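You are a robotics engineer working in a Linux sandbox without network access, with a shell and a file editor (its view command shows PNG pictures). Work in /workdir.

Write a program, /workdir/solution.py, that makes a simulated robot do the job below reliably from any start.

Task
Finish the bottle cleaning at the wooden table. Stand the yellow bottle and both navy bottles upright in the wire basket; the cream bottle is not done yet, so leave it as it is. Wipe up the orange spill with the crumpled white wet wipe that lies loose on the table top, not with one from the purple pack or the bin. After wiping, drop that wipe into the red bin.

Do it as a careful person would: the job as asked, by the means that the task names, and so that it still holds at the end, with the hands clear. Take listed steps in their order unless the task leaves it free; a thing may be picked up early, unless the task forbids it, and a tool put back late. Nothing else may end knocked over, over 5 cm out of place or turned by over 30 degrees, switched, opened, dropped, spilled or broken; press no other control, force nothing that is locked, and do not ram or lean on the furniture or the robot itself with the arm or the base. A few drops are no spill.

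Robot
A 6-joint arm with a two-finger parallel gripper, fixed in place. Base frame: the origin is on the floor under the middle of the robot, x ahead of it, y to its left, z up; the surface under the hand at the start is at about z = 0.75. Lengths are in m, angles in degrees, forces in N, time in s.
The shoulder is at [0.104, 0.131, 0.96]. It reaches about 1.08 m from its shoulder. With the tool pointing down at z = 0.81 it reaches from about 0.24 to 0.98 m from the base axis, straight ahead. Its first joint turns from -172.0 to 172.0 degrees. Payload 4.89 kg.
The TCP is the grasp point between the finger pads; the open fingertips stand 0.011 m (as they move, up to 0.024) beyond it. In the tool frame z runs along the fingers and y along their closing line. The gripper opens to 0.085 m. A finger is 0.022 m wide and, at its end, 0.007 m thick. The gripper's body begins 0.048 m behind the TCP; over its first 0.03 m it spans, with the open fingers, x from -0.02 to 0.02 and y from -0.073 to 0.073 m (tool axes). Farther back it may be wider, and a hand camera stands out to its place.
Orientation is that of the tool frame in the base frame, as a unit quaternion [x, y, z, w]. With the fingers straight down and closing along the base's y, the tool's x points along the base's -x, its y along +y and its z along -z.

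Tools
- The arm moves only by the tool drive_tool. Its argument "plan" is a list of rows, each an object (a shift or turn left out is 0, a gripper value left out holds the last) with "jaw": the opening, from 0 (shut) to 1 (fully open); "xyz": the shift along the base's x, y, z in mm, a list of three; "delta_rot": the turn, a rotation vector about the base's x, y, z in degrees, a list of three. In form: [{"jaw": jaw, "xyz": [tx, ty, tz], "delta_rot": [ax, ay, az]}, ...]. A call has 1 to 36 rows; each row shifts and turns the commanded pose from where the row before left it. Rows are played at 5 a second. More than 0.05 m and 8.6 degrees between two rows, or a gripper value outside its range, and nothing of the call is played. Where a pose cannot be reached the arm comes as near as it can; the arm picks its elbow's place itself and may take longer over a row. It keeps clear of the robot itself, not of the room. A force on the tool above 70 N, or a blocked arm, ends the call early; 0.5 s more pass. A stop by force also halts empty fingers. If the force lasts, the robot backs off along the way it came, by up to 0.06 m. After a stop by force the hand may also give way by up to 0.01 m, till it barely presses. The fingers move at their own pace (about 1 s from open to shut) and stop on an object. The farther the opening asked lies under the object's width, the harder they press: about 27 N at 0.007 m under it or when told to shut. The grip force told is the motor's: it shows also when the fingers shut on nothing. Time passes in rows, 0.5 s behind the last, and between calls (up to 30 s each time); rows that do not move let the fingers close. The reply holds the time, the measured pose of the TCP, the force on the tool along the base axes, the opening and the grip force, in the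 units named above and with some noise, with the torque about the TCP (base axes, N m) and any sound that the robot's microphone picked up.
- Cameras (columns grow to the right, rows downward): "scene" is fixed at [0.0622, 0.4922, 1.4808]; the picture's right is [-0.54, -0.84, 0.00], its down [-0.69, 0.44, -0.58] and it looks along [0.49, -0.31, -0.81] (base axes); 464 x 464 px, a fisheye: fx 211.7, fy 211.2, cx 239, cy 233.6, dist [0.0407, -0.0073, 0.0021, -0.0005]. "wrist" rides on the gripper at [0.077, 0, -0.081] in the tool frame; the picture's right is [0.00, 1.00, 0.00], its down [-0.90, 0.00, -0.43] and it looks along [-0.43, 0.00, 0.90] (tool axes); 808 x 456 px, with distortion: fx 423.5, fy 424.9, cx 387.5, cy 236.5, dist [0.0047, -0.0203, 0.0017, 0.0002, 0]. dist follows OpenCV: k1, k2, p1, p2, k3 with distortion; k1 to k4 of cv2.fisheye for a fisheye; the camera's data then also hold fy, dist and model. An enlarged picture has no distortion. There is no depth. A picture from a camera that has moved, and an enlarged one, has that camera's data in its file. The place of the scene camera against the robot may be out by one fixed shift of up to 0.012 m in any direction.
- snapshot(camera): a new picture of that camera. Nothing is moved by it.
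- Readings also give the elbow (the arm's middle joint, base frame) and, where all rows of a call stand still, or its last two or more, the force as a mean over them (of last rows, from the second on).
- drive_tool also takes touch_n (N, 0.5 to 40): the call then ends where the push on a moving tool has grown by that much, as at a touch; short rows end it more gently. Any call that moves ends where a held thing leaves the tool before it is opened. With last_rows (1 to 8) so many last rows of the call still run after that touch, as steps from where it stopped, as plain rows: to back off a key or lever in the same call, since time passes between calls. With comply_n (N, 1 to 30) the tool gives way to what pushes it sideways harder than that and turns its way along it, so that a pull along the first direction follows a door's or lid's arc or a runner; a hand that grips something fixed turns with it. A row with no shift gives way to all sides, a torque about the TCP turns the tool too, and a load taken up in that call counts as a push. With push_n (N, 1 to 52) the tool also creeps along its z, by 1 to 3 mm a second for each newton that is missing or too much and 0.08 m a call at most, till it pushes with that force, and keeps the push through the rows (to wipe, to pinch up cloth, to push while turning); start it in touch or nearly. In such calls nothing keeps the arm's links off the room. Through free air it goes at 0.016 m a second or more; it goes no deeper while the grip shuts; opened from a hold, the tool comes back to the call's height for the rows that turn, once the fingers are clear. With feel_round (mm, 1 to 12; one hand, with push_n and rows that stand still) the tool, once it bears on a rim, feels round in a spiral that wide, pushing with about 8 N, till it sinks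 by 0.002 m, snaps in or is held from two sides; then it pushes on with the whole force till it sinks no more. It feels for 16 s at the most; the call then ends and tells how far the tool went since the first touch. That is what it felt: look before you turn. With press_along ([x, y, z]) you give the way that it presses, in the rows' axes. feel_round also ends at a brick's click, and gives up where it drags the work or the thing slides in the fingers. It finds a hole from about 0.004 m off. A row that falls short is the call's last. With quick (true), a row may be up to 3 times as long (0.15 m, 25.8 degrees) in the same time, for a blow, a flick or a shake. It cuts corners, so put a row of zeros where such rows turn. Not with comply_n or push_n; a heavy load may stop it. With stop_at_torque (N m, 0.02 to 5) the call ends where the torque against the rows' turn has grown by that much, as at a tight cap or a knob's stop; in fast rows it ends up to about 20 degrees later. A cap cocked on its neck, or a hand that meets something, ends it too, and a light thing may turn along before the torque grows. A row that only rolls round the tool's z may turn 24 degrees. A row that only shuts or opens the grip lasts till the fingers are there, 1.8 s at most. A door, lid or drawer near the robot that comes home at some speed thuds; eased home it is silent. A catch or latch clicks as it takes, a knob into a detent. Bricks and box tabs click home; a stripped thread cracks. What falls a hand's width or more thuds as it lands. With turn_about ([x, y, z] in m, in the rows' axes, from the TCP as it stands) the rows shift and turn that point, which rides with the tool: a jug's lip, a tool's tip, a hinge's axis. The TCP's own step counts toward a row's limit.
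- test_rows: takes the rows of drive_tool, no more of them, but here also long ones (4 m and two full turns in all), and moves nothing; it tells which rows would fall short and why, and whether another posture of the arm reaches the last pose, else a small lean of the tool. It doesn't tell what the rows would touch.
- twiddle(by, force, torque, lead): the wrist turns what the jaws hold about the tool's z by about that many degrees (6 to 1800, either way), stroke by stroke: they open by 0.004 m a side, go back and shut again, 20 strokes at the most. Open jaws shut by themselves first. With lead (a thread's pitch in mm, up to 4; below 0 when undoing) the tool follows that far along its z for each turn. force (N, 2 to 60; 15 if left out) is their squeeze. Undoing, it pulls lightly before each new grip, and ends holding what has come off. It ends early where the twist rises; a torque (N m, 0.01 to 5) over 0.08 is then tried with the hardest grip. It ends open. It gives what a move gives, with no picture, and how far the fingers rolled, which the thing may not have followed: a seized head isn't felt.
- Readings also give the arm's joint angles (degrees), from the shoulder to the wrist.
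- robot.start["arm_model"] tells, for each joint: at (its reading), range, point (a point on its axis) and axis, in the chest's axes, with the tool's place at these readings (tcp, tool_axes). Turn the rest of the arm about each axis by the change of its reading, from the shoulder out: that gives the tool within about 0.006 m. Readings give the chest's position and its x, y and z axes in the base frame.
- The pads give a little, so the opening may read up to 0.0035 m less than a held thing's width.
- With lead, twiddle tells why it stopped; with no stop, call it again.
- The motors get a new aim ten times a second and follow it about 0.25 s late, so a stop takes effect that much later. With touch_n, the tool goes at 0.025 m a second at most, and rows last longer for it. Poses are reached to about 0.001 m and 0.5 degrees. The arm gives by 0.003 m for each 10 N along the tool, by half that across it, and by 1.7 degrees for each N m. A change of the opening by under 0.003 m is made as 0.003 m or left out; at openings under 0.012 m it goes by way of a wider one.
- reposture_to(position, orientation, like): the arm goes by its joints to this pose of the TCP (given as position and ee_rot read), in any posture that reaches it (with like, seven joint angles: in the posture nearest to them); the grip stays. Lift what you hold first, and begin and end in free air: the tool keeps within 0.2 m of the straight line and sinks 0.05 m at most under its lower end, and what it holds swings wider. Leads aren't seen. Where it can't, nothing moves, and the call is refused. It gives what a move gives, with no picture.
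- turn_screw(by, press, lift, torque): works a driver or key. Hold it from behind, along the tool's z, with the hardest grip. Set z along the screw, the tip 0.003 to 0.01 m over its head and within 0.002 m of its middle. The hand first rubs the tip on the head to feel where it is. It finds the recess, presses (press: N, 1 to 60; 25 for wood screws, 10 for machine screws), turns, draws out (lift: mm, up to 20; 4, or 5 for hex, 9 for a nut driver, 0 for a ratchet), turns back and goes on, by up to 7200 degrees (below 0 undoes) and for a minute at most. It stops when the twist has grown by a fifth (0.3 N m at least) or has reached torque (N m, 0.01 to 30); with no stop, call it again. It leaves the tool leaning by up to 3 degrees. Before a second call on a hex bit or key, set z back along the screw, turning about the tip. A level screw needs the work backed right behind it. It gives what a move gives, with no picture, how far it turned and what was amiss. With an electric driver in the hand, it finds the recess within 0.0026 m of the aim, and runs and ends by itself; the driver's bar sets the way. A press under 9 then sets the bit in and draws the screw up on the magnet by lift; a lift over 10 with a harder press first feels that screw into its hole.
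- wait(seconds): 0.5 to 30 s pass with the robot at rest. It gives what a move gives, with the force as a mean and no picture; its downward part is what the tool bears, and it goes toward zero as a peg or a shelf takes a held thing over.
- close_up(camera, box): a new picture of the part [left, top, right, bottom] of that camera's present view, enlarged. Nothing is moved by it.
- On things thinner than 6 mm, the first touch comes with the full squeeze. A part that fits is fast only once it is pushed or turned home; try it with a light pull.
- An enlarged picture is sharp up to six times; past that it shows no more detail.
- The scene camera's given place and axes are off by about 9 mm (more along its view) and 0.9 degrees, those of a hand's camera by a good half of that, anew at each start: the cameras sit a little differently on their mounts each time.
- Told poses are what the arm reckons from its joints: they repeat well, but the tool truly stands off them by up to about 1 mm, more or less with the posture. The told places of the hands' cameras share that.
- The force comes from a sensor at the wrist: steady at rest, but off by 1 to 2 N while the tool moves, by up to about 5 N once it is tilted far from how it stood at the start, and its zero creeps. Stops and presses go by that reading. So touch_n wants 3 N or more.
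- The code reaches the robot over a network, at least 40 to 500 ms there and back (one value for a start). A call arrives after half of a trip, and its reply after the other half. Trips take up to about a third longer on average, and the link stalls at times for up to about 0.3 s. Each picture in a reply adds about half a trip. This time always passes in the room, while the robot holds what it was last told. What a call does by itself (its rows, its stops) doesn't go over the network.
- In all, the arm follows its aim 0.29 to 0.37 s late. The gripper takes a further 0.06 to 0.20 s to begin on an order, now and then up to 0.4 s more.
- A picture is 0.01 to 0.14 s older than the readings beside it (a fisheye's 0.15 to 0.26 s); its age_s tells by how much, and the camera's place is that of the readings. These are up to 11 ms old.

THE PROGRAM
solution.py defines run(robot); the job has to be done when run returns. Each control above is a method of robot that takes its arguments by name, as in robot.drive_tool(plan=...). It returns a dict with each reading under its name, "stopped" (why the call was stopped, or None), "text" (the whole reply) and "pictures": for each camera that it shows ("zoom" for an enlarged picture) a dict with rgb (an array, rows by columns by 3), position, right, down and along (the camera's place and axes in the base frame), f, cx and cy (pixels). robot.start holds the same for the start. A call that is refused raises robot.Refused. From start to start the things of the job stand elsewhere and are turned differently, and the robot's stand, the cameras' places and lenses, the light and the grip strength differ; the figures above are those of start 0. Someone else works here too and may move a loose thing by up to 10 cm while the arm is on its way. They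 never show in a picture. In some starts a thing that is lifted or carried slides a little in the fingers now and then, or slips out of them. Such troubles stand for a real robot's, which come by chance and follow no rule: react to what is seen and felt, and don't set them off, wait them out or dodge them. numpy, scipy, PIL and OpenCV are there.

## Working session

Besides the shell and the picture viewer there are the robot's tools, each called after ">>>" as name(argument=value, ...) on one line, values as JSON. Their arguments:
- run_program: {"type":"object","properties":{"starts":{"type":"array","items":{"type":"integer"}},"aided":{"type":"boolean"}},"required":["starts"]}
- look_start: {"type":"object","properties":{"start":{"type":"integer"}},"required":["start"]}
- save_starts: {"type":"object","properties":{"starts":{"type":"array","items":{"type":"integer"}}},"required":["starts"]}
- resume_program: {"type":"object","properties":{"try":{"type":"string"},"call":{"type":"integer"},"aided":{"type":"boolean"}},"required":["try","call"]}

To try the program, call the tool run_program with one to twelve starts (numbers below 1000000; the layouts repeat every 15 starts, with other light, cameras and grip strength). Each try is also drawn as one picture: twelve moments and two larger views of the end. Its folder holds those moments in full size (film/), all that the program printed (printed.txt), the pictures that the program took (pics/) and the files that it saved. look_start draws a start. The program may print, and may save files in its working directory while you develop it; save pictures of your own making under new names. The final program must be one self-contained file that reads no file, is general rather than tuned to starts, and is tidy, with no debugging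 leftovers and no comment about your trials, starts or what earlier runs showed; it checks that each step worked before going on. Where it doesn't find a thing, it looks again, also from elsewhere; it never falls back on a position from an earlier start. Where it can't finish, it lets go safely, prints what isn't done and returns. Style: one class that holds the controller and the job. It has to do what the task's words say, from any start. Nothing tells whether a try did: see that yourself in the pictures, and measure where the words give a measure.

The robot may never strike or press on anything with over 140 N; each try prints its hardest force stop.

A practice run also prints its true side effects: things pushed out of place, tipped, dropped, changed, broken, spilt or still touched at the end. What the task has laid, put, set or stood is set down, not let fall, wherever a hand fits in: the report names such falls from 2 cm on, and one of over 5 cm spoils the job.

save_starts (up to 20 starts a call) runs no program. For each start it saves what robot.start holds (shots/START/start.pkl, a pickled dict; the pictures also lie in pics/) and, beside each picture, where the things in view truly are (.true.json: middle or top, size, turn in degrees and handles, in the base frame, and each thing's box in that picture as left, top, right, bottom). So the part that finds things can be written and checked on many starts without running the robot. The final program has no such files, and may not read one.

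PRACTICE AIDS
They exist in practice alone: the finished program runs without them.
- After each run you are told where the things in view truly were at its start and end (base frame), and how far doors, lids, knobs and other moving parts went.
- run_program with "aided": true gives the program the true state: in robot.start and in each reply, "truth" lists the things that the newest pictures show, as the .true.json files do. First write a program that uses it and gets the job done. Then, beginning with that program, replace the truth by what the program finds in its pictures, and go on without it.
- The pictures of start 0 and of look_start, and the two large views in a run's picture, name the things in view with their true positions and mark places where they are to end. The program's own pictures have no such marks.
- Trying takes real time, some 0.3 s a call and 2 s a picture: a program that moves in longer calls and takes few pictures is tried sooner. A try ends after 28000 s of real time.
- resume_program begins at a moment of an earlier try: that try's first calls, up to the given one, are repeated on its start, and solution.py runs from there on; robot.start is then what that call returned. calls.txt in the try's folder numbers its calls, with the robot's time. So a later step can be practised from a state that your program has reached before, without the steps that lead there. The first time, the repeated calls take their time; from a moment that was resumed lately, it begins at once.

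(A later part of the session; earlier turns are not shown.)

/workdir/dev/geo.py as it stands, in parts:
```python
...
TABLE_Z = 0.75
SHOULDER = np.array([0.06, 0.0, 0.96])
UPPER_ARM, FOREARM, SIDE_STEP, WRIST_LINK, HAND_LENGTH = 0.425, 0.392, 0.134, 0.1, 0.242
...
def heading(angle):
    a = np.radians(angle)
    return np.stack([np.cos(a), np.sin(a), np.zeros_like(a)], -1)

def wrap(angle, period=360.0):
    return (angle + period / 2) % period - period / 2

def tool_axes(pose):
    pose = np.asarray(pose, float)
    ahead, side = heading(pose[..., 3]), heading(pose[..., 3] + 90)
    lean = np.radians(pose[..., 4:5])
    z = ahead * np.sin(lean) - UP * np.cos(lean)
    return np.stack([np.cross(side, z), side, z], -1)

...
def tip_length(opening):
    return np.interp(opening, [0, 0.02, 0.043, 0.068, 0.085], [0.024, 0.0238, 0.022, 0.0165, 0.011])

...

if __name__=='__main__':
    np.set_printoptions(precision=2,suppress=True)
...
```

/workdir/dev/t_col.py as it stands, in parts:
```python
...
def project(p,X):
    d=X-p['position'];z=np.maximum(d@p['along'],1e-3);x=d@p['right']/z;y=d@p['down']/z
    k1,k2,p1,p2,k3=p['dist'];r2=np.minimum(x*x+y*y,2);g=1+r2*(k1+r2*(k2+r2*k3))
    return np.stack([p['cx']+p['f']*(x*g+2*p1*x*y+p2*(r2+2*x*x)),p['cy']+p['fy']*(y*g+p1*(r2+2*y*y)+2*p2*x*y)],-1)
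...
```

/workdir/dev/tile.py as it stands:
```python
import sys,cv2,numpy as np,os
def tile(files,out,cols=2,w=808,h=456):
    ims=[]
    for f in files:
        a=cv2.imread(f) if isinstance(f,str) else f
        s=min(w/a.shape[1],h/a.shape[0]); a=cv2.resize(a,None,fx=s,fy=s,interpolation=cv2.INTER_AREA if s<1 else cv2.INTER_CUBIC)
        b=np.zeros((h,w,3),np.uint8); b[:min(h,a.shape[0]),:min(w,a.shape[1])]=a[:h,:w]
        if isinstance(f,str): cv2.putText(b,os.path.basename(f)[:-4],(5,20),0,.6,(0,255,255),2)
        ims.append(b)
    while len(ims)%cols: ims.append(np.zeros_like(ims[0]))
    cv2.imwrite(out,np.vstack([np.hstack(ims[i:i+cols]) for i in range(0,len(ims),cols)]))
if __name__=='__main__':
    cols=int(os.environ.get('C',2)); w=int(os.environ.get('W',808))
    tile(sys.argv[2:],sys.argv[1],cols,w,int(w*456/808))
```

View /workdir/dev/a.png

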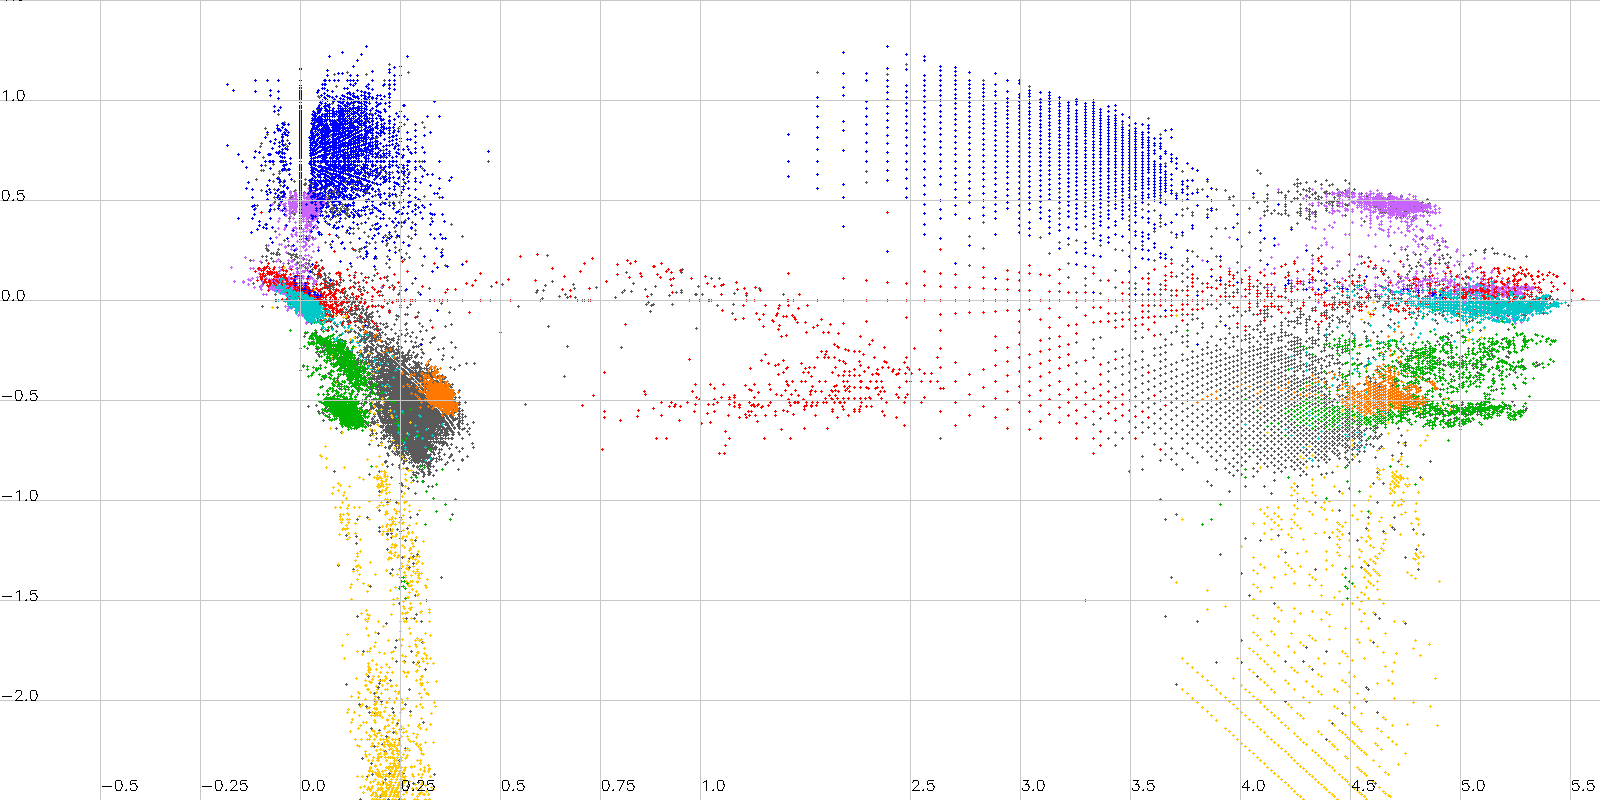

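View /workdir/dev/b.png

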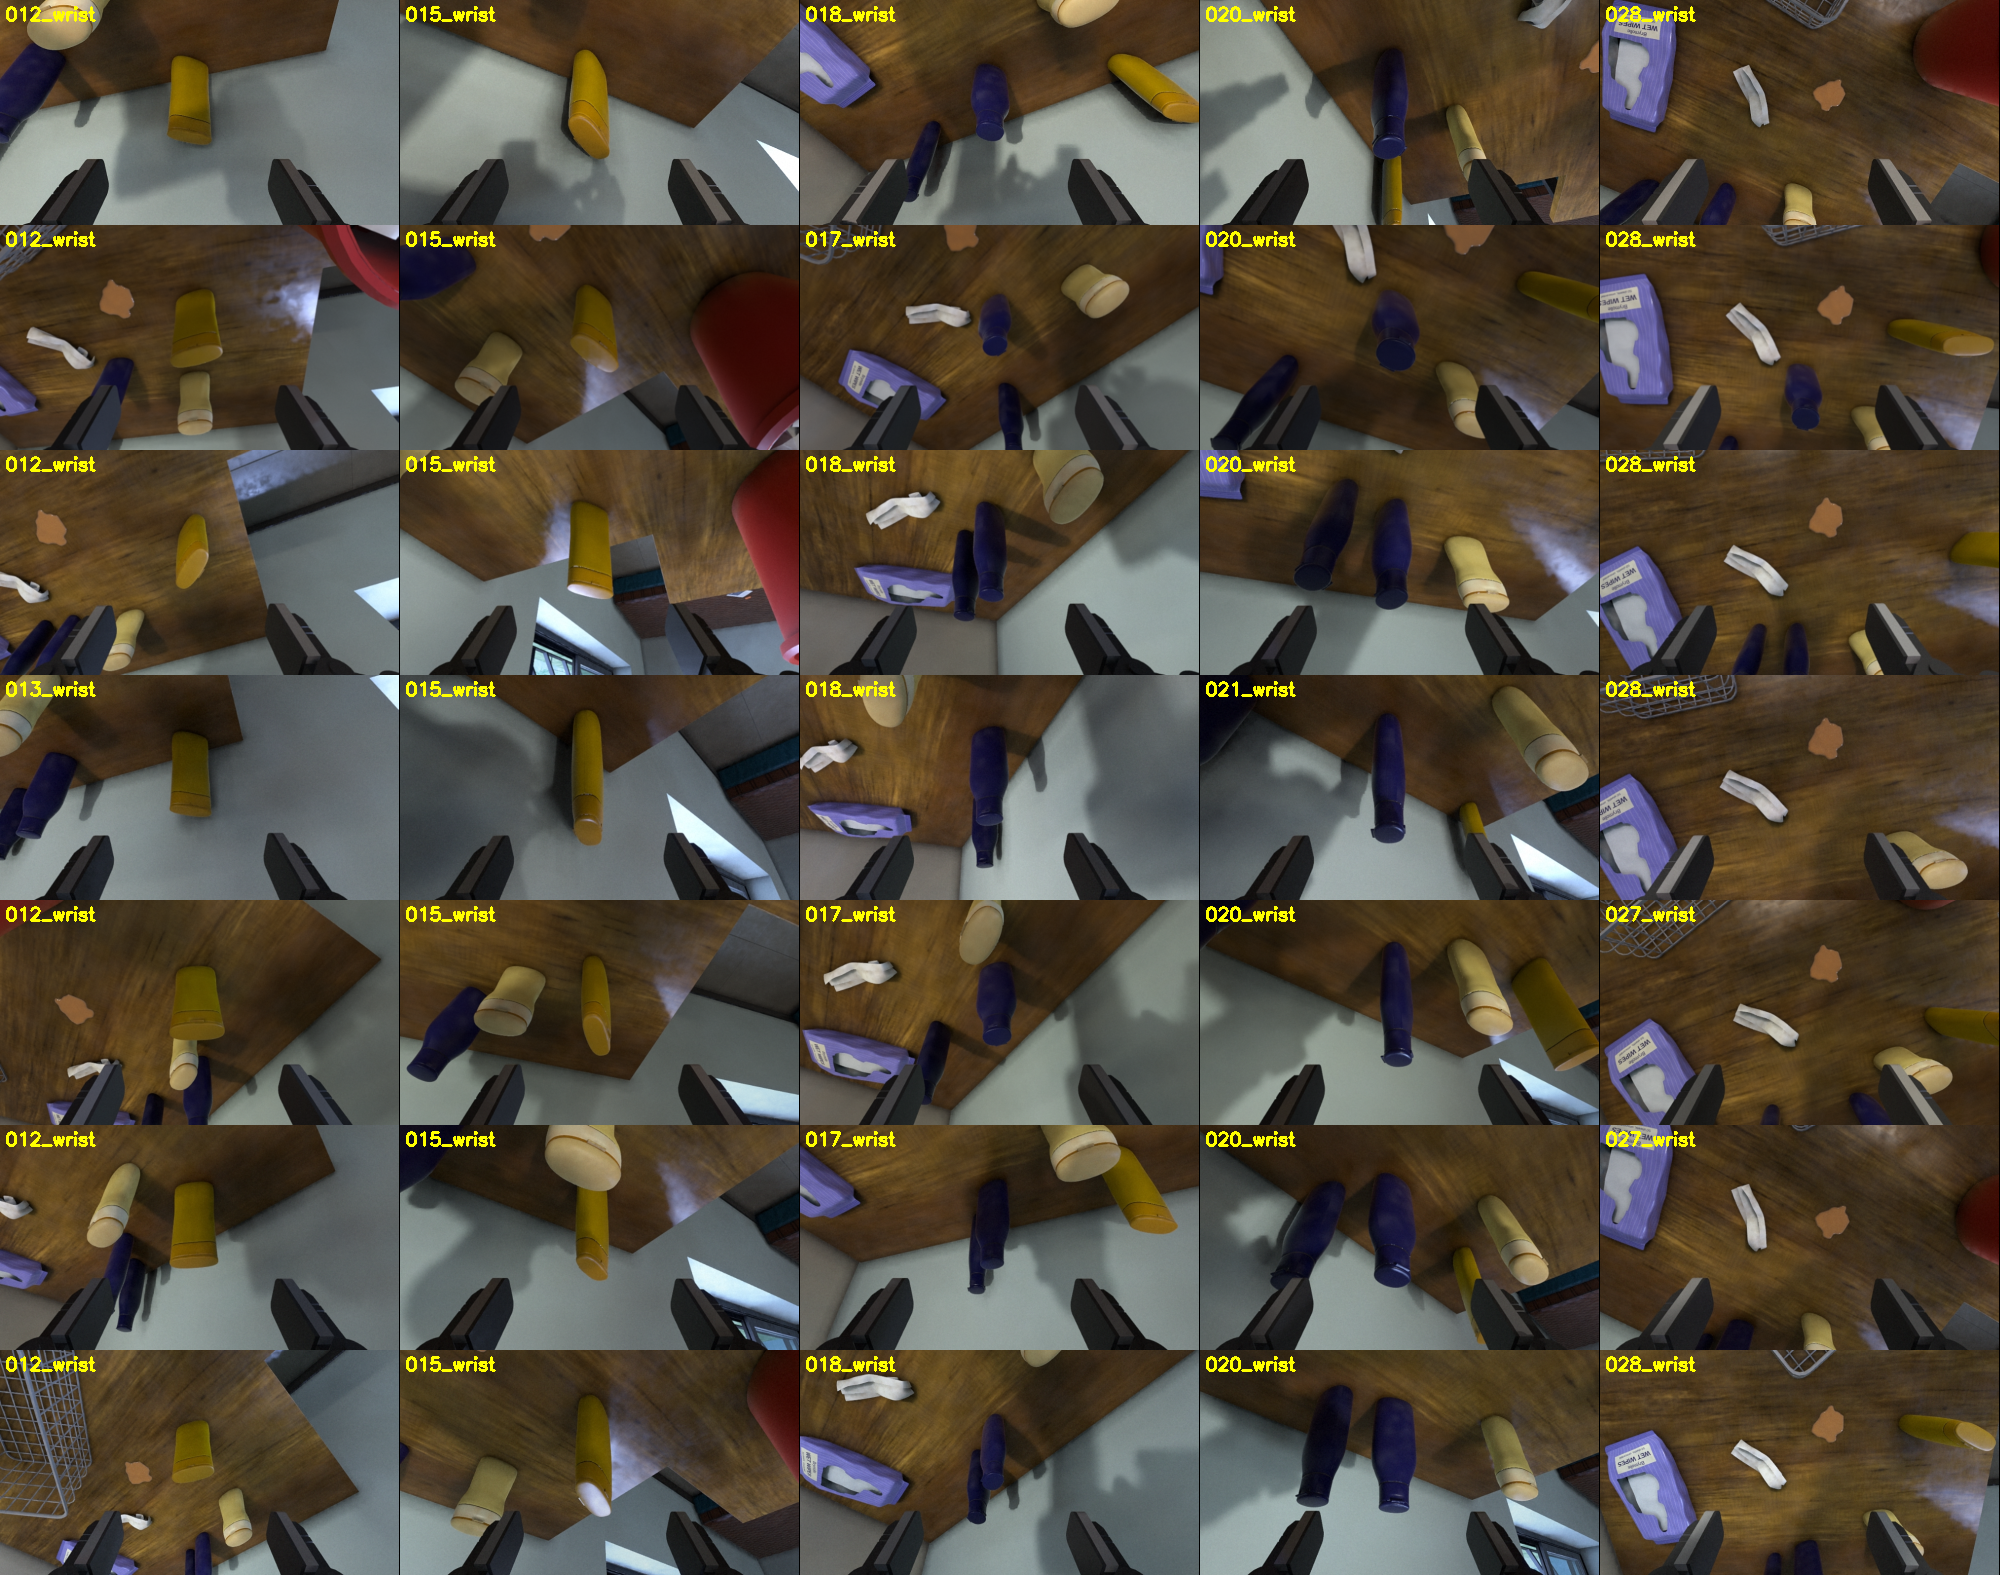

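```bash
cd /workdir; mkdir -p src; cat > src/a_head.py <<'E'
"""Stand the yellow and navy bottles in the wire basket, wipe up the spill, and bin the wipe.

A pose of the hand is (x, y, z, heading, lean): the fingers lean from straight down toward the heading, and the
jaws always close along a level line. Lengths are in m, angles in degrees. All things are found with the wrist camera.
"""
from collections import namedtuple
from itertools import combinations, product
from types import SimpleNamespace

import cv2
import numpy as np
from scipy import ndimage, optimize
from scipy.spatial.transform import Rotation

UP = np.array([0.0, 0.0, 1.0])
TABLE_Z = 0.75
FULL_OPENING = 0.085

E
python3 - <<'E'
s=open('/workdir/dev/geo.py').read()
s=s[s.index('SHOULDER = '):s.index("if __name__")]
open('/workdir/src/b_geo.py','w').write(s)
E
cat > src/c_view.py <<'E'
# ---------------------------------------------------------------- pictures

def mounted(view, mount):
    """The view with its camera shifted and turned by the error of its mount."""
    place = view.told_place + view.told_axes @ mount[:3]
    axes = view.told_axes @ Rotation.from_rotvec(mount[3:]).as_matrix()
    return SimpleNamespace(**{**vars(view), "place": place, "axes": axes})


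def project(view, points):
    """Pixels of points of the base frame."""
    local = (points - view.place) @ view.axes
    depth = np.maximum(local[..., 2], 1e-3)
    x, y = local[..., 0] / depth, local[..., 1] / depth
    k1, k2, p1, p2, k3 = view.dist
    r2 = np.minimum(x * x + y * y, 2.0)
    gain = 1 + r2 * (k1 + r2 * (k2 + r2 * k3))
    u = x * gain + 2 * p1 * x * y + p2 * (r2 + 2 * x * x)
    v = y * gain + 2 * p2 * x * y + p1 * (r2 + 2 * y * y)
    return np.clip(np.stack([u, v], -1) * view.lens[[0, 1], [0, 1]] + view.lens[:2, 2], -4000, 4000)


def on_level(view, pixels, z):
    """Where the rays of pixels meet the height z."""
    flat = cv2.undistortPoints(np.asarray(pixels, float).reshape(-1, 1, 2), view.lens, view.dist).reshape(-1, 2)
    rays = np.column_stack([flat, np.ones(len(flat))]) @ view.axes.T
    return view.place + rays * (z - view.place[2]) / np.minimum(rays[:, 2:], -1e-3)


def sample(view, image, points):
    """An image's values at a 2-D array of points; zero outside the picture."""
    pixels = project(view, points).astype(np.float32)
    return cv2.remap(np.asarray(image, np.float32), pixels[..., 0], pixels[..., 1], cv2.INTER_LINEAR)


def level_grid(x0, x1, y0, y1, step, z=TABLE_Z):
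    return np.stack(np.broadcast_arrays(np.arange(x0, x1, step)[:, None], np.arange(y0, y1, step), z), -1)


def disc(radius):
    return cv2.getStructuringElement(cv2.MORPH_ELLIPSE, (2 * radius + 1, 2 * radius + 1))


def grown(mask, radius):
    """A mask grown by so many pixels, or shrunk if they are negative."""
    change = cv2.dilate if radius > 0 else cv2.erode
    return change(mask.astype(np.uint8), disc(abs(radius))) > 0


def draw_solid(canvas, rings, origin=(0, 0)):
    """Fill the outline of a solid that is given by the pixels of its successive cross-sections."""
    fixed = np.round((rings - origin) * 16).astype(np.int32)
    for pair in zip(fixed[:-1], fixed[1:]):
        cv2.fillConvexPoly(canvas, cv2.convexHull(np.vstack(pair)), 1, cv2.LINE_8, 4)
    return canvas


def silhouette(view, rings):
    return draw_solid(np.zeros(view.level.shape, np.uint8), project(view, rings)) > 0


def finger_mask(view, pose, opening, margin):
    """The pixels that the fingers may cover."""
    tip, half = tip_length(opening), opening / 2
    sections = [(0.011, half, half + 0.008, tip + margin), (0.011, half, half + 0.016, tip - 0.008),
                (0.012, half, half + 0.017, tip - 0.036), (0.019, half - 0.004, half + 0.034, tip - 0.046),
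                (0.019, half - 0.015, half + 0.034, tip - 0.07)]
    finger = np.array([[(sx * (x + margin), y, z) for sx in (-1, 1) for y in (inner - margin, outer + margin)]
                       for x, inner, outer, z in sections])
    left, right = (silhouette(view, pose[:3] + (finger * (1, side, 1)) @ tool_axes(pose).T) for side in (-1, 1))
    return left | right


def make_view(picture, pose, opening, mount=None):
    """A wrist picture with its camera model and its colours as logarithms: brightness, red and blue over green."""
    logs = np.log(cv2.GaussianBlur(picture["rgb"].astype(np.float32), (0, 0), 0.9) + 6)
    lens = np.array([[picture["f"], 0, picture["cx"]], [0, picture["fy"], picture["cy"]], [0, 0, 1.0]])
    view = SimpleNamespace(
        told_place=np.array(picture["position"]), lens=lens, dist=np.array(picture["dist"], float),
        told_axes=np.column_stack([picture["right"], picture["down"], picture["along"]]),
        level=logs[..., 1].copy(), red=logs[..., 0] - logs[..., 1], blue=logs[..., 2] - logs[..., 1])
    view = mounted(view, np.zeros(6) if mount is None else mount)
    view.free = ~finger_mask(view, pose, opening, 0.007 if mount is None else 0.003)
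    view.colours = colour_masks(view.level, view.red, view.blue)
    return view


def colour_masks(level, red, blue):
    return {
        "navy": (blue > 0.28) & (level + 0.5 * blue < 4.15) & (red > -0.16) & (red < 0.5),
        "yellow": (blue < -0.98) & (red < 0.5) & (level > 3.2),
        "cream": (blue < -0.12) & (blue > -0.75) & (red < 0.085 - 0.13 * blue) & (red > -0.02) & (level > 4.1),
        "purple": (blue > 0.33) & (level + 0.5 * blue > 4.15) & (np.abs(red) < 0.1),
        "red": red > 0.62,
        "white": (np.abs(blue + 0.05) < 0.18) & (np.abs(red) < 0.15) & (level > 4.55),
        "wood": (blue < -0.2) & (blue > -0.98) & (red > 0.1 - 0.13 * blue) & (red < 0.55),
    }


def table_matches(views):
    """Patches of wood grain seen in two views: (view, view, pixel, pixel, weights of the match)."""
    step, half, search = 0.002, 15, 9
    grid = level_grid(0.1, 1.2, -0.85, 0.75, step)
    grain, valid = [], []
    for view in views:
        wood = sample(view, view.colours["wood"] & view.free, grid)
        level = sample(view, view.level, grid)
        grain.append(cv2.GaussianBlur(level, (0, 0), 0.8) - cv2.GaussianBlur(level, (0, 0), 4.0))
        valid.append(cv2.blur(wood, (2 * half + 11, 2 * half + 11)) > 0.985)
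    matches, edge = [], half + search
    for a, b in combinations(range(len(views)), 2):
        for i, j in np.argwhere((valid[a] & valid[b])[edge:-edge:half, edge:-edge:half]) * half + edge:
            fit = cv2.matchTemplate(grain[b][i - edge:i + edge + 1, j - edge:j + edge + 1],
                                    grain[a][i - half:i + half + 1, j - half:j + half + 1], cv2.TM_CCOEFF_NORMED)
            r, c = np.unravel_index(fit.argmax(), fit.shape)
            if fit[r, c] < 0.55 or not (0 < r < 2 * search and 0 < c < 2 * search):
                continue
            p = fit[r - 1:r + 2, c - 1:c + 2].astype(float)
            twist = (p[0, 2] + p[2, 0] - p[0, 0] - p[2, 2]) / 4
            bend = np.array([[2 * p[1, 1] - p[0, 1] - p[2, 1], twist], [twist, 2 * p[1, 1] - p[1, 0] - p[1, 2]]])
            if np.linalg.eigvalsh(bend)[0] > 0.005:
                shift = np.linalg.solve(bend, [(p[2, 1] - p[0, 1]) / 2, (p[1, 2] - p[1, 0]) / 2]) + (r - search, c - search)
                there = grid[i, j] + np.r_[shift * step, 0]
                matches.append((a, b, project(views[a], grid[i, j]), project(views[b], there), np.linalg.cholesky(bend)))
    return matches


def calibrate_mount(views):
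    """The error of the camera's mount (shift, turn) that makes the table's grain agree between views."""
    matches = table_matches(views)
    if len(matches) < 25:
        return None
    first, second, first_pixel, second_pixel, weight = map(np.array, zip(*matches))
    which, pixels = np.r_[first, second], np.vstack([first_pixel, second_pixel])
    spread = np.array([0.004] * 3 + [0.008] * 3)

    def misfit(scaled):
        points = np.zeros((len(which), 3))
        for k in np.unique(which):
            points[which == k] = on_level(mounted(views[k], scaled * spread), pixels[which == k], TABLE_Z)
        apart = (points[:len(first)] - points[len(first):])[:, :2]
        return np.r_[np.einsum("ni,nij->nj", apart, weight).ravel() / 0.0004, scaled]

    rough = optimize.least_squares(misfit, np.zeros(6), loss="soft_l1").x
    return optimize.least_squares(misfit, rough, loss="cauchy").x * spread


E
cat > dev/build.sh <<'E'
#!/bin/sh
cd /workdir; cat src/[a-z]_*.py > dev/main.py
E
chmod +x dev/build.sh; dev/build.sh
cat > dev/data.py <<'E'
import sys; sys.path.insert(0,'/workdir/dev')
import pickle,glob,time,os
from main import *
np.set_printoptions(precision=4,suppress=True,linewidth=170)
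def pose_of(r):
    a=Rotation.from_matrix(Rotation.from_quat(r['ee_rot']).as_matrix()@np.diag([-1.,1,-1])).as_euler('ZYX',degrees=True)
    return np.r_[r['position'],a[0],-a[1]]
def load(s,mount=None):
    L,T=pickle.load(open(glob.glob(f'/workdir/runs/00[5-9]_start{s}/log.pkl')[0],'rb'))
    V=[]
    for tag,last,o in L:
        v=make_view(o['pictures']['wrist'],pose_of(last),last['opening'],mount);v.tag=tag;v.rgb=o['pictures']['wrist']['rgb'];V.append(v)
    return V,(lambda n:[t for t in T if t['name']==n])
E
cat > dev/t_cal.py <<'E'
from data import *
M={}
for s in range(30,38):
    V,get=load(s);t=time.time()
    n=len(table_matches(V[:5]));m1=calibrate_mount(V[:5]);t=time.time()-t
    m2=calibrate_mount(V);m3=calibrate_mount(V[5:]);M[s]=m2
    f=lambda m:np.round(np.r_[m[:3]*1000,np.degrees(m[3:])],2)
    print(s,n,round(t,1),f(m1),f(m2),f(m3))
pickle.dump(M,open('dev/mounts.pkl','wb'))
E
python3 dev/t_cal.py
```

```text
30 406 1.5 [ 2.41  1.38  7.22  0.17 -0.03  0.02] [ 2.29  1.32  7.11  0.15 -0.03  0.03] [ 1.87  2.27  6.92  0.24 -0.01 -0.  ]
31 495 1.4 [-0.72  1.28  3.22  0.12 -0.81  0.37] [-1.35  0.53  3.33  0.08 -0.76  0.35] [-1.39  0.2   3.29  0.09 -0.76  0.32]
32 424 1.3 [-0.15 -2.13 -6.38  0.55 -0.29  0.42] [-0.53 -3.27 -6.11  0.49 -0.25  0.42] [-1.79 -3.82 -5.92  0.43 -0.13  0.44]
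33 972 1.8 [ 0.87  1.54 -1.22  0.25  0.09  0.79] [ 0.49  0.67 -1.05  0.17  0.12  0.79] [ 0.54  0.72 -0.73  0.12  0.12  0.8 ]
34 976 1.9 [ 1.34 -0.03  0.2  -0.39  0.33  0.81] [ 1.38 -1.64  0.42 -0.52  0.33  0.8 ] [ 1.6  -1.47  0.18 -0.51  0.32  0.8 ]
35 644 1.5 [-3.53 -2.66  3.14 -0.18 -0.43  0.11] [-4.2  -3.62  3.03 -0.26 -0.39  0.11] [-3.8  -3.21  3.21 -0.22 -0.45  0.11]
36 842 1.2 [ 1.61  4.41  6.75  0.39 -0.39 -0.31] [ 1.04  5.72  6.3   0.49 -0.36 -0.26] [ 1.74  4.59  5.63  0.39 -0.42 -0.31]
37 424 0.9 [-1.01 -4.12 -5.84 -0.39 -0.39 -0.15] [-1.46 -4.14 -6.12 -0.4  -0.36 -0.15] [-1.13 -3.73 -6.15 -0.37 -0.39 -0.15]
```

```bash
cd /workdir; cat > dev/t_shape.py <<'E'
from data import *
M=pickle.load(open('dev/mounts.pkl','rb'))
st=.0005
xs=np.arange(-.045,.045,st);zs=np.arange(.19,-.01,-st)
def planes():
    P=[np.stack(np.broadcast_arrays(xs[None],0,zs[:,None]),-1),np.stack(np.broadcast_arrays(0,xs[None],zs[:,None]),-1)]
    P+= [np.vstack([np.stack(np.broadcast_arrays(xs[None],xs[40:140,None],z),-1) for z in (.15,.12,.07,.01)])]
    return np.hstack(P)
P=planes();acc={}
for s in range(30,38):
    V,get=load(s,M[s])
    for n in ('navy','yellow','cream'):
        for t in get(n+' bottle'):
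            R=Rotation.from_euler('z',t['yaw'],degrees=True).as_matrix();X=P@R.T+np.r_[t['centre'][:2],.75]
            for v in V:
                if np.linalg.norm(v.place-t['centre'])>.55: continue
                c=v.colours;m=c[n]
                other=np.zeros_like(m)
                for k in ('navy','yellow','cream','red'):
                    if k!=n: other|=grown(grown(c[k],-2),4)
                known=v.free&~other
                if n!='navy': known&=m|~(v.level>4.65)|(np.abs(v.red+.03)<.03)
                acc.setdefault(n,[]).append((sample(v,known&~m,X),sample(v,known,X)))
out=[]
for n,a in acc.items():
    no=sum(x[0] for x in a)/(sum(x[1] for x in a)+1e-3)
    im=cv2.applyColorMap((np.clip(1-no*2,0,1)*255).astype(np.uint8),cv2.COLORMAP_JET)
    im=cv2.resize(im,None,fx=1.2,fy=2,interpolation=cv2.INTER_NEAREST) if 0 else im
    for z in np.arange(0,.19,.02): y=int((.19-z)/st);cv2.line(im,(0,y),(360,y),(255,255,255));cv2.putText(im,'%d'%round(z*1000),(0,y-2),0,.35,(255,255,255))
    out.append(im)
    for z in (.003,.01,.03,.05,.07,.09,.10,.11,.12,.125,.13,.135,.14,.145,.15,.155,.16,.165,.17,.175):
        r=no[int((.19-z)/st)]
        w=lambda q:(q<.13).sum()*st*500
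        print(n[0],z,w(r[:180]),w(r[180:360]),end=' | ')
    print()
cv2.imwrite('dev/a.png',cv2.resize(np.hstack(out),None,fx=1.2,fy=1.2))
E
python3 dev/t_shape.py
```

```text
n 0.003 25.500000000000004 11.75 | n 0.01 27.5 12.5 | n 0.03 29.0 16.5 | n 0.05 29.0 18.25 | n 0.07 28.25 18.000000000000004 | n 0.09 28.5 17.750000000000004 | n 0.1 28.5 17.750000000000004 | n 0.11 27.0 16.75 | n 0.12 23.75 16.0 | n 0.125 22.25 15.25 | n 0.13 20.5 14.750000000000002 | n 0.135 18.25 14.0 | n 0.14 17.5 13.25 | n 0.145 16.0 13.000000000000002 | n 0.15 16.5 12.750000000000002 | n 0.155 15.5 12.25 | n 0.16 15.25 12.0 | n 0.165 13.5 11.25 | n 0.17 0.0 0.0 | n 0.175 0.0 0.0 | 
y 0.003 34.0 17.25 | y 0.01 35.25 19.0 | y 0.03 34.25 20.0 | y 0.05 32.5 19.25 | y 0.07 31.5 18.25 | y 0.09 30.0 17.5 | y 0.1 31.0 18.5 | y 0.11 28.5 16.5 | y 0.12 27.5 16.0 | y 0.125 26.25 12.25 | y 0.13 22.5 9.75 | y 0.135 18.25 8.0 | y 0.14 10.0 6.75 | y 0.145 7.0 2.2500000000000004 | y 0.15 5.0 0.0 | y 0.155 2.75 0.0 | y 0.16 0.0 0.0 | y 0.165 0.0 0.0 | y 0.17 0.0 0.0 | y 0.175 0.0 0.0 | 
c 0.003 28.0 18.000000000000004 | c 0.01 31.0 19.75 | c 0.03 34.0 20.5 | c 0.05 32.25 20.5 | c 0.07 31.5 17.0 | c 0.09 32.5 18.75 | c 0.1 21.750000000000004 14.25 | c 0.11 6.75 9.000000000000002 | c 0.12 14.25 14.25 | c 0.125 23.25 14.750000000000002 | c 0.13 30.75 17.25 | c 0.135 27.0 15.5 | c 0.14 18.25 12.750000000000002 | c 0.145 9.75 7.5 | c 0.15 0.0 0.0 | c 0.155 0.0 0.0 | c 0.16 0.0 0.0 | c 0.165 0.0 0.0 | c 0.17 0.0 0.0 | c 0.175 0.0 0.0 | 
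```

View /workdir/dev/a.png

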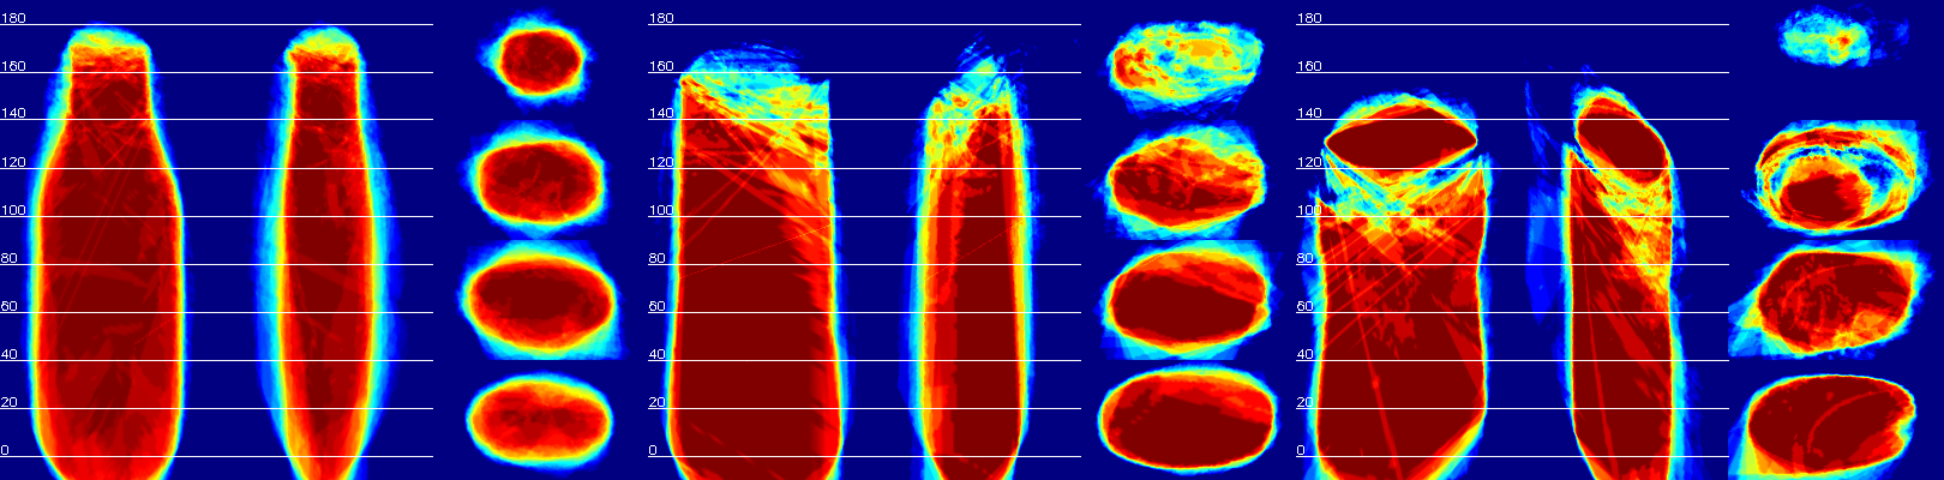

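```bash
cd /workdir; cat > src/d_bottles.py <<'E'
# ---------------------------------------------------------------- finding the bottles

# Cross-sections of the bottles from foot to lid: height, half width, half thickness.
PROFILES = {
    "navy": np.array([[0, 0.0285, 0.0165], [0.02, 0.0305, 0.019], [0.1, 0.0305, 0.0193], [0.118, 0.026, 0.018],
                      [0.141, 0.0178, 0.0152], [0.174, 0.0172, 0.0152]]),
    "yellow": np.array([[0, 0.0335, 0.0175], [0.012, 0.0345, 0.0185], [0.07, 0.0315, 0.0168], [0.13, 0.0305, 0.0145],
                        [0.159, 0.0298, 0.0132]]),
    "cream": np.array([[0, 0.032, 0.0185], [0.025, 0.035, 0.0205], [0.075, 0.031, 0.019], [0.105, 0.035, 0.0205],
                       [0.134, 0.032, 0.0185]]),
}
BOTTLE_COUNTS = {"navy": 2, "yellow": 1, "cream": 1}

# A bottle: the middle of its foot and its axes (columns: wide way, thin way, foot to lid).
Bottle = namedtuple("Bottle", "kind foot axes")


def standing(kind, x, y, yaw):
    return Bottle(kind, np.array([x, y, TABLE_Z]), np.column_stack([heading(yaw), heading(yaw + 90), UP]))


def lying(kind, x, y, yaw):
    """A bottle on its flat side, with its middle over (x, y) and its lid toward the yaw."""
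    profile = PROFILES[kind]
    foot = np.array([x, y, TABLE_Z + profile[:, 2].max()]) - heading(yaw) * profile[-1, 0] / 2
    return Bottle(kind, foot, np.column_stack([heading(yaw + 90), UP, heading(yaw)]))


def bearing(vector):
    return float(np.degrees(np.arctan2(vector[1], vector[0])))


def middle_of(bottle):
    return bottle.foot + bottle.axes[:, 2] * PROFILES[bottle.kind][-1, 0] / 2


def tilt_of(bottle):
    return float(np.degrees(np.arccos(np.clip(bottle.axes[2, 2], -1, 1))))


OVAL = np.sign(heading(np.arange(20) * 18.0)) * np.abs(heading(np.arange(20) * 18.0)) ** 0.9


def bottle_rings(bottle, swell=0.0):
    profile = PROFILES[bottle.kind] + (0, swell, swell)
    profile[[0, -1], 0] += (-swell, swell)
    rings = OVAL * profile[:, None, [1, 2, 0]] + UP * profile[:, None, :1]
    return bottle.foot + rings @ bottle.axes.T


def bottle_evidence(view, kind, others=()):
    """Per pixel: 1 for the bottle's colour, -1 for background, 0 where something else may hide the bottle."""
    own = view.colours[kind]
    hiding = np.zeros_like(own)
    for colour in {"navy", "yellow", "cream", "red"} - {kind}:
        hiding |= view.colours[colour]
    evidence = np.where(own, 1.0, np.where(grown(grown(hiding, -2), 4), 0.0, -1.0)).astype(np.float32)
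    for other in others:
        covered = silhouette(view, bottle_rings(other, 0.001))
        evidence[covered & (own if other.kind == kind else ~own)] = 0
    return evidence * view.free


def overlap(view, evidence, bottle):
    """The pixels of a bottle's outline that speak for it and against it. Its glossy lid never speaks against."""
    rings = project(view, bottle_rings(bottle))
    low = np.maximum(np.floor(rings.min((0, 1))).astype(int), 0)
    high = np.ceil(rings.max((0, 1))).astype(int) + 1
    patch = evidence[low[1]:max(high[1], 0), low[0]:max(high[0], 0)]
    if patch.size == 0:
        return 0.0, 0.0
    canvas = draw_solid(np.zeros(patch.shape, np.uint8), rings, low)
    pro = np.maximum(patch, 0)[canvas > 0].sum()
    lid = bottle.foot + bottle.axes[:, 2] * PROFILES[bottle.kind][-1, 0]
    if (view.place - lid) @ bottle.axes[:, 2] > 0:
        cv2.fillConvexPoly(canvas, np.round((rings[-1] - low) * 16).astype(np.int32), 0, cv2.LINE_8, 4)
    return float(pro), float(-np.minimum(patch, 0)[canvas > 0].sum())


def tally(views, evidence, bottle):
    """Per view, the areas for and against a bottle, in square metres at the bottle's distance."""
    middle = middle_of(bottle)
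    return np.array([np.array(overlap(view, layer, bottle)) * (np.linalg.norm(middle - view.place) / view.lens[0, 0]) ** 2
                     for view, layer in zip(views, evidence)])


def climb(score, start, steps, halvings):
    """A local maximum by compass search: the best parameters and their score."""
    best, steps = np.array(start, float), np.diag(steps).astype(float)
    top = score(best)
    for _ in range(halvings):
        for _ in range(12):
            origin = best
            for step in steps:
                for trial in (best + step, best - step):
                    value = score(trial)
                    if value > top:
                        best, top = trial, value
                        break
            if best is origin:
                break
            trial = 2 * best - origin
            value = score(trial)
            if value > top:
                best, top = trial, value
        steps /= 2
    return best, top


def fit_bottle(views, evidence, build, starts, steps):
    """The bottle built from parameters that covers its colour best, tried from several starts, and its score."""
    def weights(bottle):
        return np.array([1 / np.linalg.norm(middle_of(bottle) - view.place) ** 2 for view in views])

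    weight = weights(build(*starts[0]))

    def score(parameters):
        return sum(w ** -0.5 * (pro - con) for w, (pro, con) in
                   zip(weight, (overlap(view, layer, build(*parameters)) for view, layer in zip(views, evidence))))

    rough = max((climb(score, start, steps, 2) for start in starts), key=lambda result: result[1])
    best, top = climb(score, rough[0], np.divide(steps, 3), 4)
    return build(*best), top


def fit_standing(views, evidence, kind, x, y):
    return fit_bottle(views, evidence, lambda *p: standing(kind, *p), [(x, y, yaw) for yaw in (0, 60, 120)],
                      (0.008, 0.008, 20))


E
dev/build.sh; cat > dev/t_fit.py <<'E'
from data import *
from tile import tile
M=pickle.load(open('dev/mounts.pkl','rb'))
ims=[]
def crop(v,b,size=200):
    r=project(v,bottle_rings(b));c=(r.min((0,1))+r.max((0,1)))/2;h=max((r.max((0,1))-r.min((0,1))).max()/2+15,40)
    k=size/h;A=np.array([[k,0,size-k*c[0]],[0,k,size-k*c[1]]])
    im=cv2.warpAffine((255*(v.rgb/255.)**.7).astype(np.uint8),A,(2*size,2*size),flags=cv2.INTER_CUBIC)[:,:,::-1].copy()
    m=draw_solid(np.zeros((2*size,2*size),np.uint8),r*k+A[:,2])
    cv2.drawContours(im,cv2.findContours(m,0,1)[0],-1,(0,255,0),1);cv2.polylines(im,[np.int32(r[-1]*k+A[:,2])],True,(0,0,255),1)
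    return im
if __name__=='__main__':
  for s in range(30,38):
    V,get=load(s,M[s])
    truth=[standing(n,*t['centre'][:2],t['yaw']) for n in ('yellow','navy','cream') for t in get(n+' bottle')]
    for i,b in enumerate(truth):
        oth=[o for o in truth if o is not b];res=[]
        for vs in (V[:5],V[5+2*i:7+2*i] if i<3 else V[5:11],V[5+2*i:6+2*i]):
            t=time.time();E=[bottle_evidence(v,b.kind,oth) for v in vs]
            f,_=fit_standing(vs,E,b.kind,*(b.foot[:2]+[.005,-.004]));ta=tally(vs,E,f).sum(0)
            res.append('%5.1f %5.1f %5.1f (%.2f %.1fs)'%(*((f.foot-b.foot)[:2]*1000),wrap(bearing(f.axes[:,0])-bearing(b.axes[:,0]),180),ta[0]/(ta.sum()+1e-9),time.time()-t))
        print(s,b.kind.ljust(6),' | '.join(res))
        if i<2 and s in(30,33,34,37): ims+=[crop(v,b) for v in V[5+2*i:7+2*i]]
  tile(ims,'dev/a.png',4,400,400)
E
python3 dev/t_fit.py
```

```text
30 yellow  -2.7  -2.0   4.7 (0.97 0.1s) |  -1.3  -1.3   1.3 (0.98 0.1s) |   0.3  -1.7   1.3 (0.99 0.0s)
30 navy     3.3  -0.7  -6.0 (0.98 0.1s) |  -1.0  -0.7  12.3 (0.89 0.1s) |   1.7  -2.0  -1.8 (0.97 0.0s)
30 navy     3.0  -2.0  12.7 (0.97 0.1s) |   1.3   0.0  16.0 (0.95 0.1s) |   6.3  -3.0  16.8 (0.96 0.0s)
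30 cream   -0.3  -1.3  -9.7 (0.83 0.1s) |  -0.3   2.0   5.3 (0.82 0.1s) |  -5.7  -2.7 -13.0 (0.86 0.0s)
31 yellow   0.3  -0.7   2.0 (0.99 0.1s) |  -0.3  -1.3   3.7 (0.99 0.1s) |  -0.3   0.0  -2.2 (0.99 0.0s)
31 navy     4.3  -1.3  16.0 (0.94 0.1s) |   4.3   1.3   1.0 (0.88 0.1s) |   6.3  -4.7   8.5 (0.96 0.0s)
31 navy     4.3  -3.3 -14.0 (0.97 0.1s) |  -0.3   3.7  18.5 (0.94 0.1s) |   1.0   0.0   1.0 (1.00 0.0s)
31 cream   -0.7   1.7   7.0 (0.82 0.1s) |   2.3   1.3  -6.3 (0.82 0.1s) |   2.3   2.7   3.7 (0.93 0.0s)
32 yellow  -0.0   0.0   3.0 (0.97 0.1s) |  -0.7   0.0   3.0 (0.97 0.1s) |   0.3   0.0   3.0 (0.98 0.0s)
32 navy     3.3   1.0  11.8 (0.96 0.1s) |   0.7   1.0   4.3 (0.95 0.1s) |   3.3  -1.0   2.7 (0.98 0.0s)
32 navy     6.3   0.0  12.3 (0.96 0.1s) |   2.0   1.3   7.3 (0.95 0.1s) |   5.7   0.0   4.0 (0.98 0.0s)
32 cream    1.3   1.3  -4.7 (0.84 0.1s) |  -0.3   6.7   8.7 (0.93 0.1s) |  -3.3  -0.7  -8.0 (0.88 0.0s)
33 yellow  -1.7   0.0  -2.3 (0.94 0.1s) |  -3.0   0.3  -1.5 (0.98 0.0s) |  -3.0   1.0  -4.8 (0.98 0.0s)
33 navy     1.0   0.0   1.0 (0.85 0.1s) |  -1.7   0.7  -2.3 (0.88 0.1s) |  -1.3  -3.0  -9.8 (0.93 0.0s)
33 navy     2.7   0.0   5.0 (0.80 0.1s) |   1.3   5.3  10.0 (0.78 0.1s) |  21.7 -14.0   1.7 (0.83 0.0s)
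33 cream   -0.3   1.3   0.3 (0.92 0.1s) |  -1.3   1.3   0.3 (0.91 0.2s) |  12.3  -4.3 -54.7 (0.95 0.0s)
34 yellow  -4.7  -2.7  -2.5 (0.97 0.1s) |  -2.3  -0.7  -4.2 (0.94 0.1s) |   0.3  -1.3  -4.2 (0.98 0.0s)
34 navy     0.3  -0.3  -7.2 (0.97 0.1s) |  -1.7  -1.3  -3.0 (0.92 0.1s) |  -2.3  -0.7  10.3 (0.98 0.0s)
34 navy     4.0  -4.0 -10.7 (0.99 0.1s) |   1.3  -1.0 -14.0 (0.92 0.1s) |   2.3  -2.0 -17.3 (0.95 0.0s)
34 cream   -3.0   1.0   8.7 (0.83 0.1s) |  -0.7   1.3   1.2 (0.83 0.2s) |  -7.7  -2.0 -21.3 (0.90 0.0s)
35 yellow  -1.0   1.3   9.8 (0.97 0.1s) |  -1.3   1.3   2.3 (0.99 0.1s) |  -0.7   2.7   0.7 (0.99 0.0s)
35 navy     5.0   0.0 -11.0 (0.97 0.1s) |   0.3   1.3  -9.3 (0.93 0.1s) |   2.0  -1.3   6.5 (0.98 0.0s)
35 navy     5.0  -5.0 -14.7 (0.79 0.1s) |   3.0   3.3  13.7 (0.85 0.0s) |  25.3 -12.0  -5.5 (0.89 0.0s)
35 cream   -2.0   2.7   7.0 (0.87 0.1s) |   0.3   2.0  -0.5 (0.86 0.2s) |  11.7  18.3 -73.8 (0.87 0.0s)
36 yellow  -3.0   1.3  10.7 (0.99 0.1s) |  -2.3   1.7   4.0 (0.98 0.1s) |  -2.7   3.0  -2.7 (0.99 0.0s)
36 navy     2.3   2.0   5.7 (0.97 0.1s) |   0.3   2.7   1.5 (0.95 0.1s) |   3.3   0.7   3.2 (0.98 0.0s)
36 navy    10.3   4.0  12.3 (0.95 0.1s) |   0.3   5.0  14.0 (0.86 0.1s) |   7.7  -4.3 -13.5 (0.85 0.0s)
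36 cream   -0.3   3.0   4.5 (0.90 0.1s) |   0.3   1.7  -2.2 (0.90 0.2s) |   1.7   4.0  -3.0 (0.98 0.0s)
37 yellow  -2.3  -1.0  -0.2 (0.94 0.1s) |  -1.7  -1.3   2.3 (0.98 0.1s) |  -2.3   0.0  -1.0 (0.99 0.0s)
37 navy     2.0  -1.7   5.0 (0.97 0.1s) |  -2.3   0.0  -1.7 (0.93 0.1s) |   1.0  -1.3  10.0 (0.97 0.0s)
37 navy     2.3  -4.7 -11.3 (0.86 0.1s) |  -0.3   3.0  12.0 (0.90 0.1s) |   4.3   1.3  12.0 (0.84 0.0s)
37 cream   -0.7   0.7   0.3 (0.96 0.1s) |  -1.7   0.7   2.0 (0.93 0.2s) |   5.0  -4.0  87.0 (0.00 0.0s)
```

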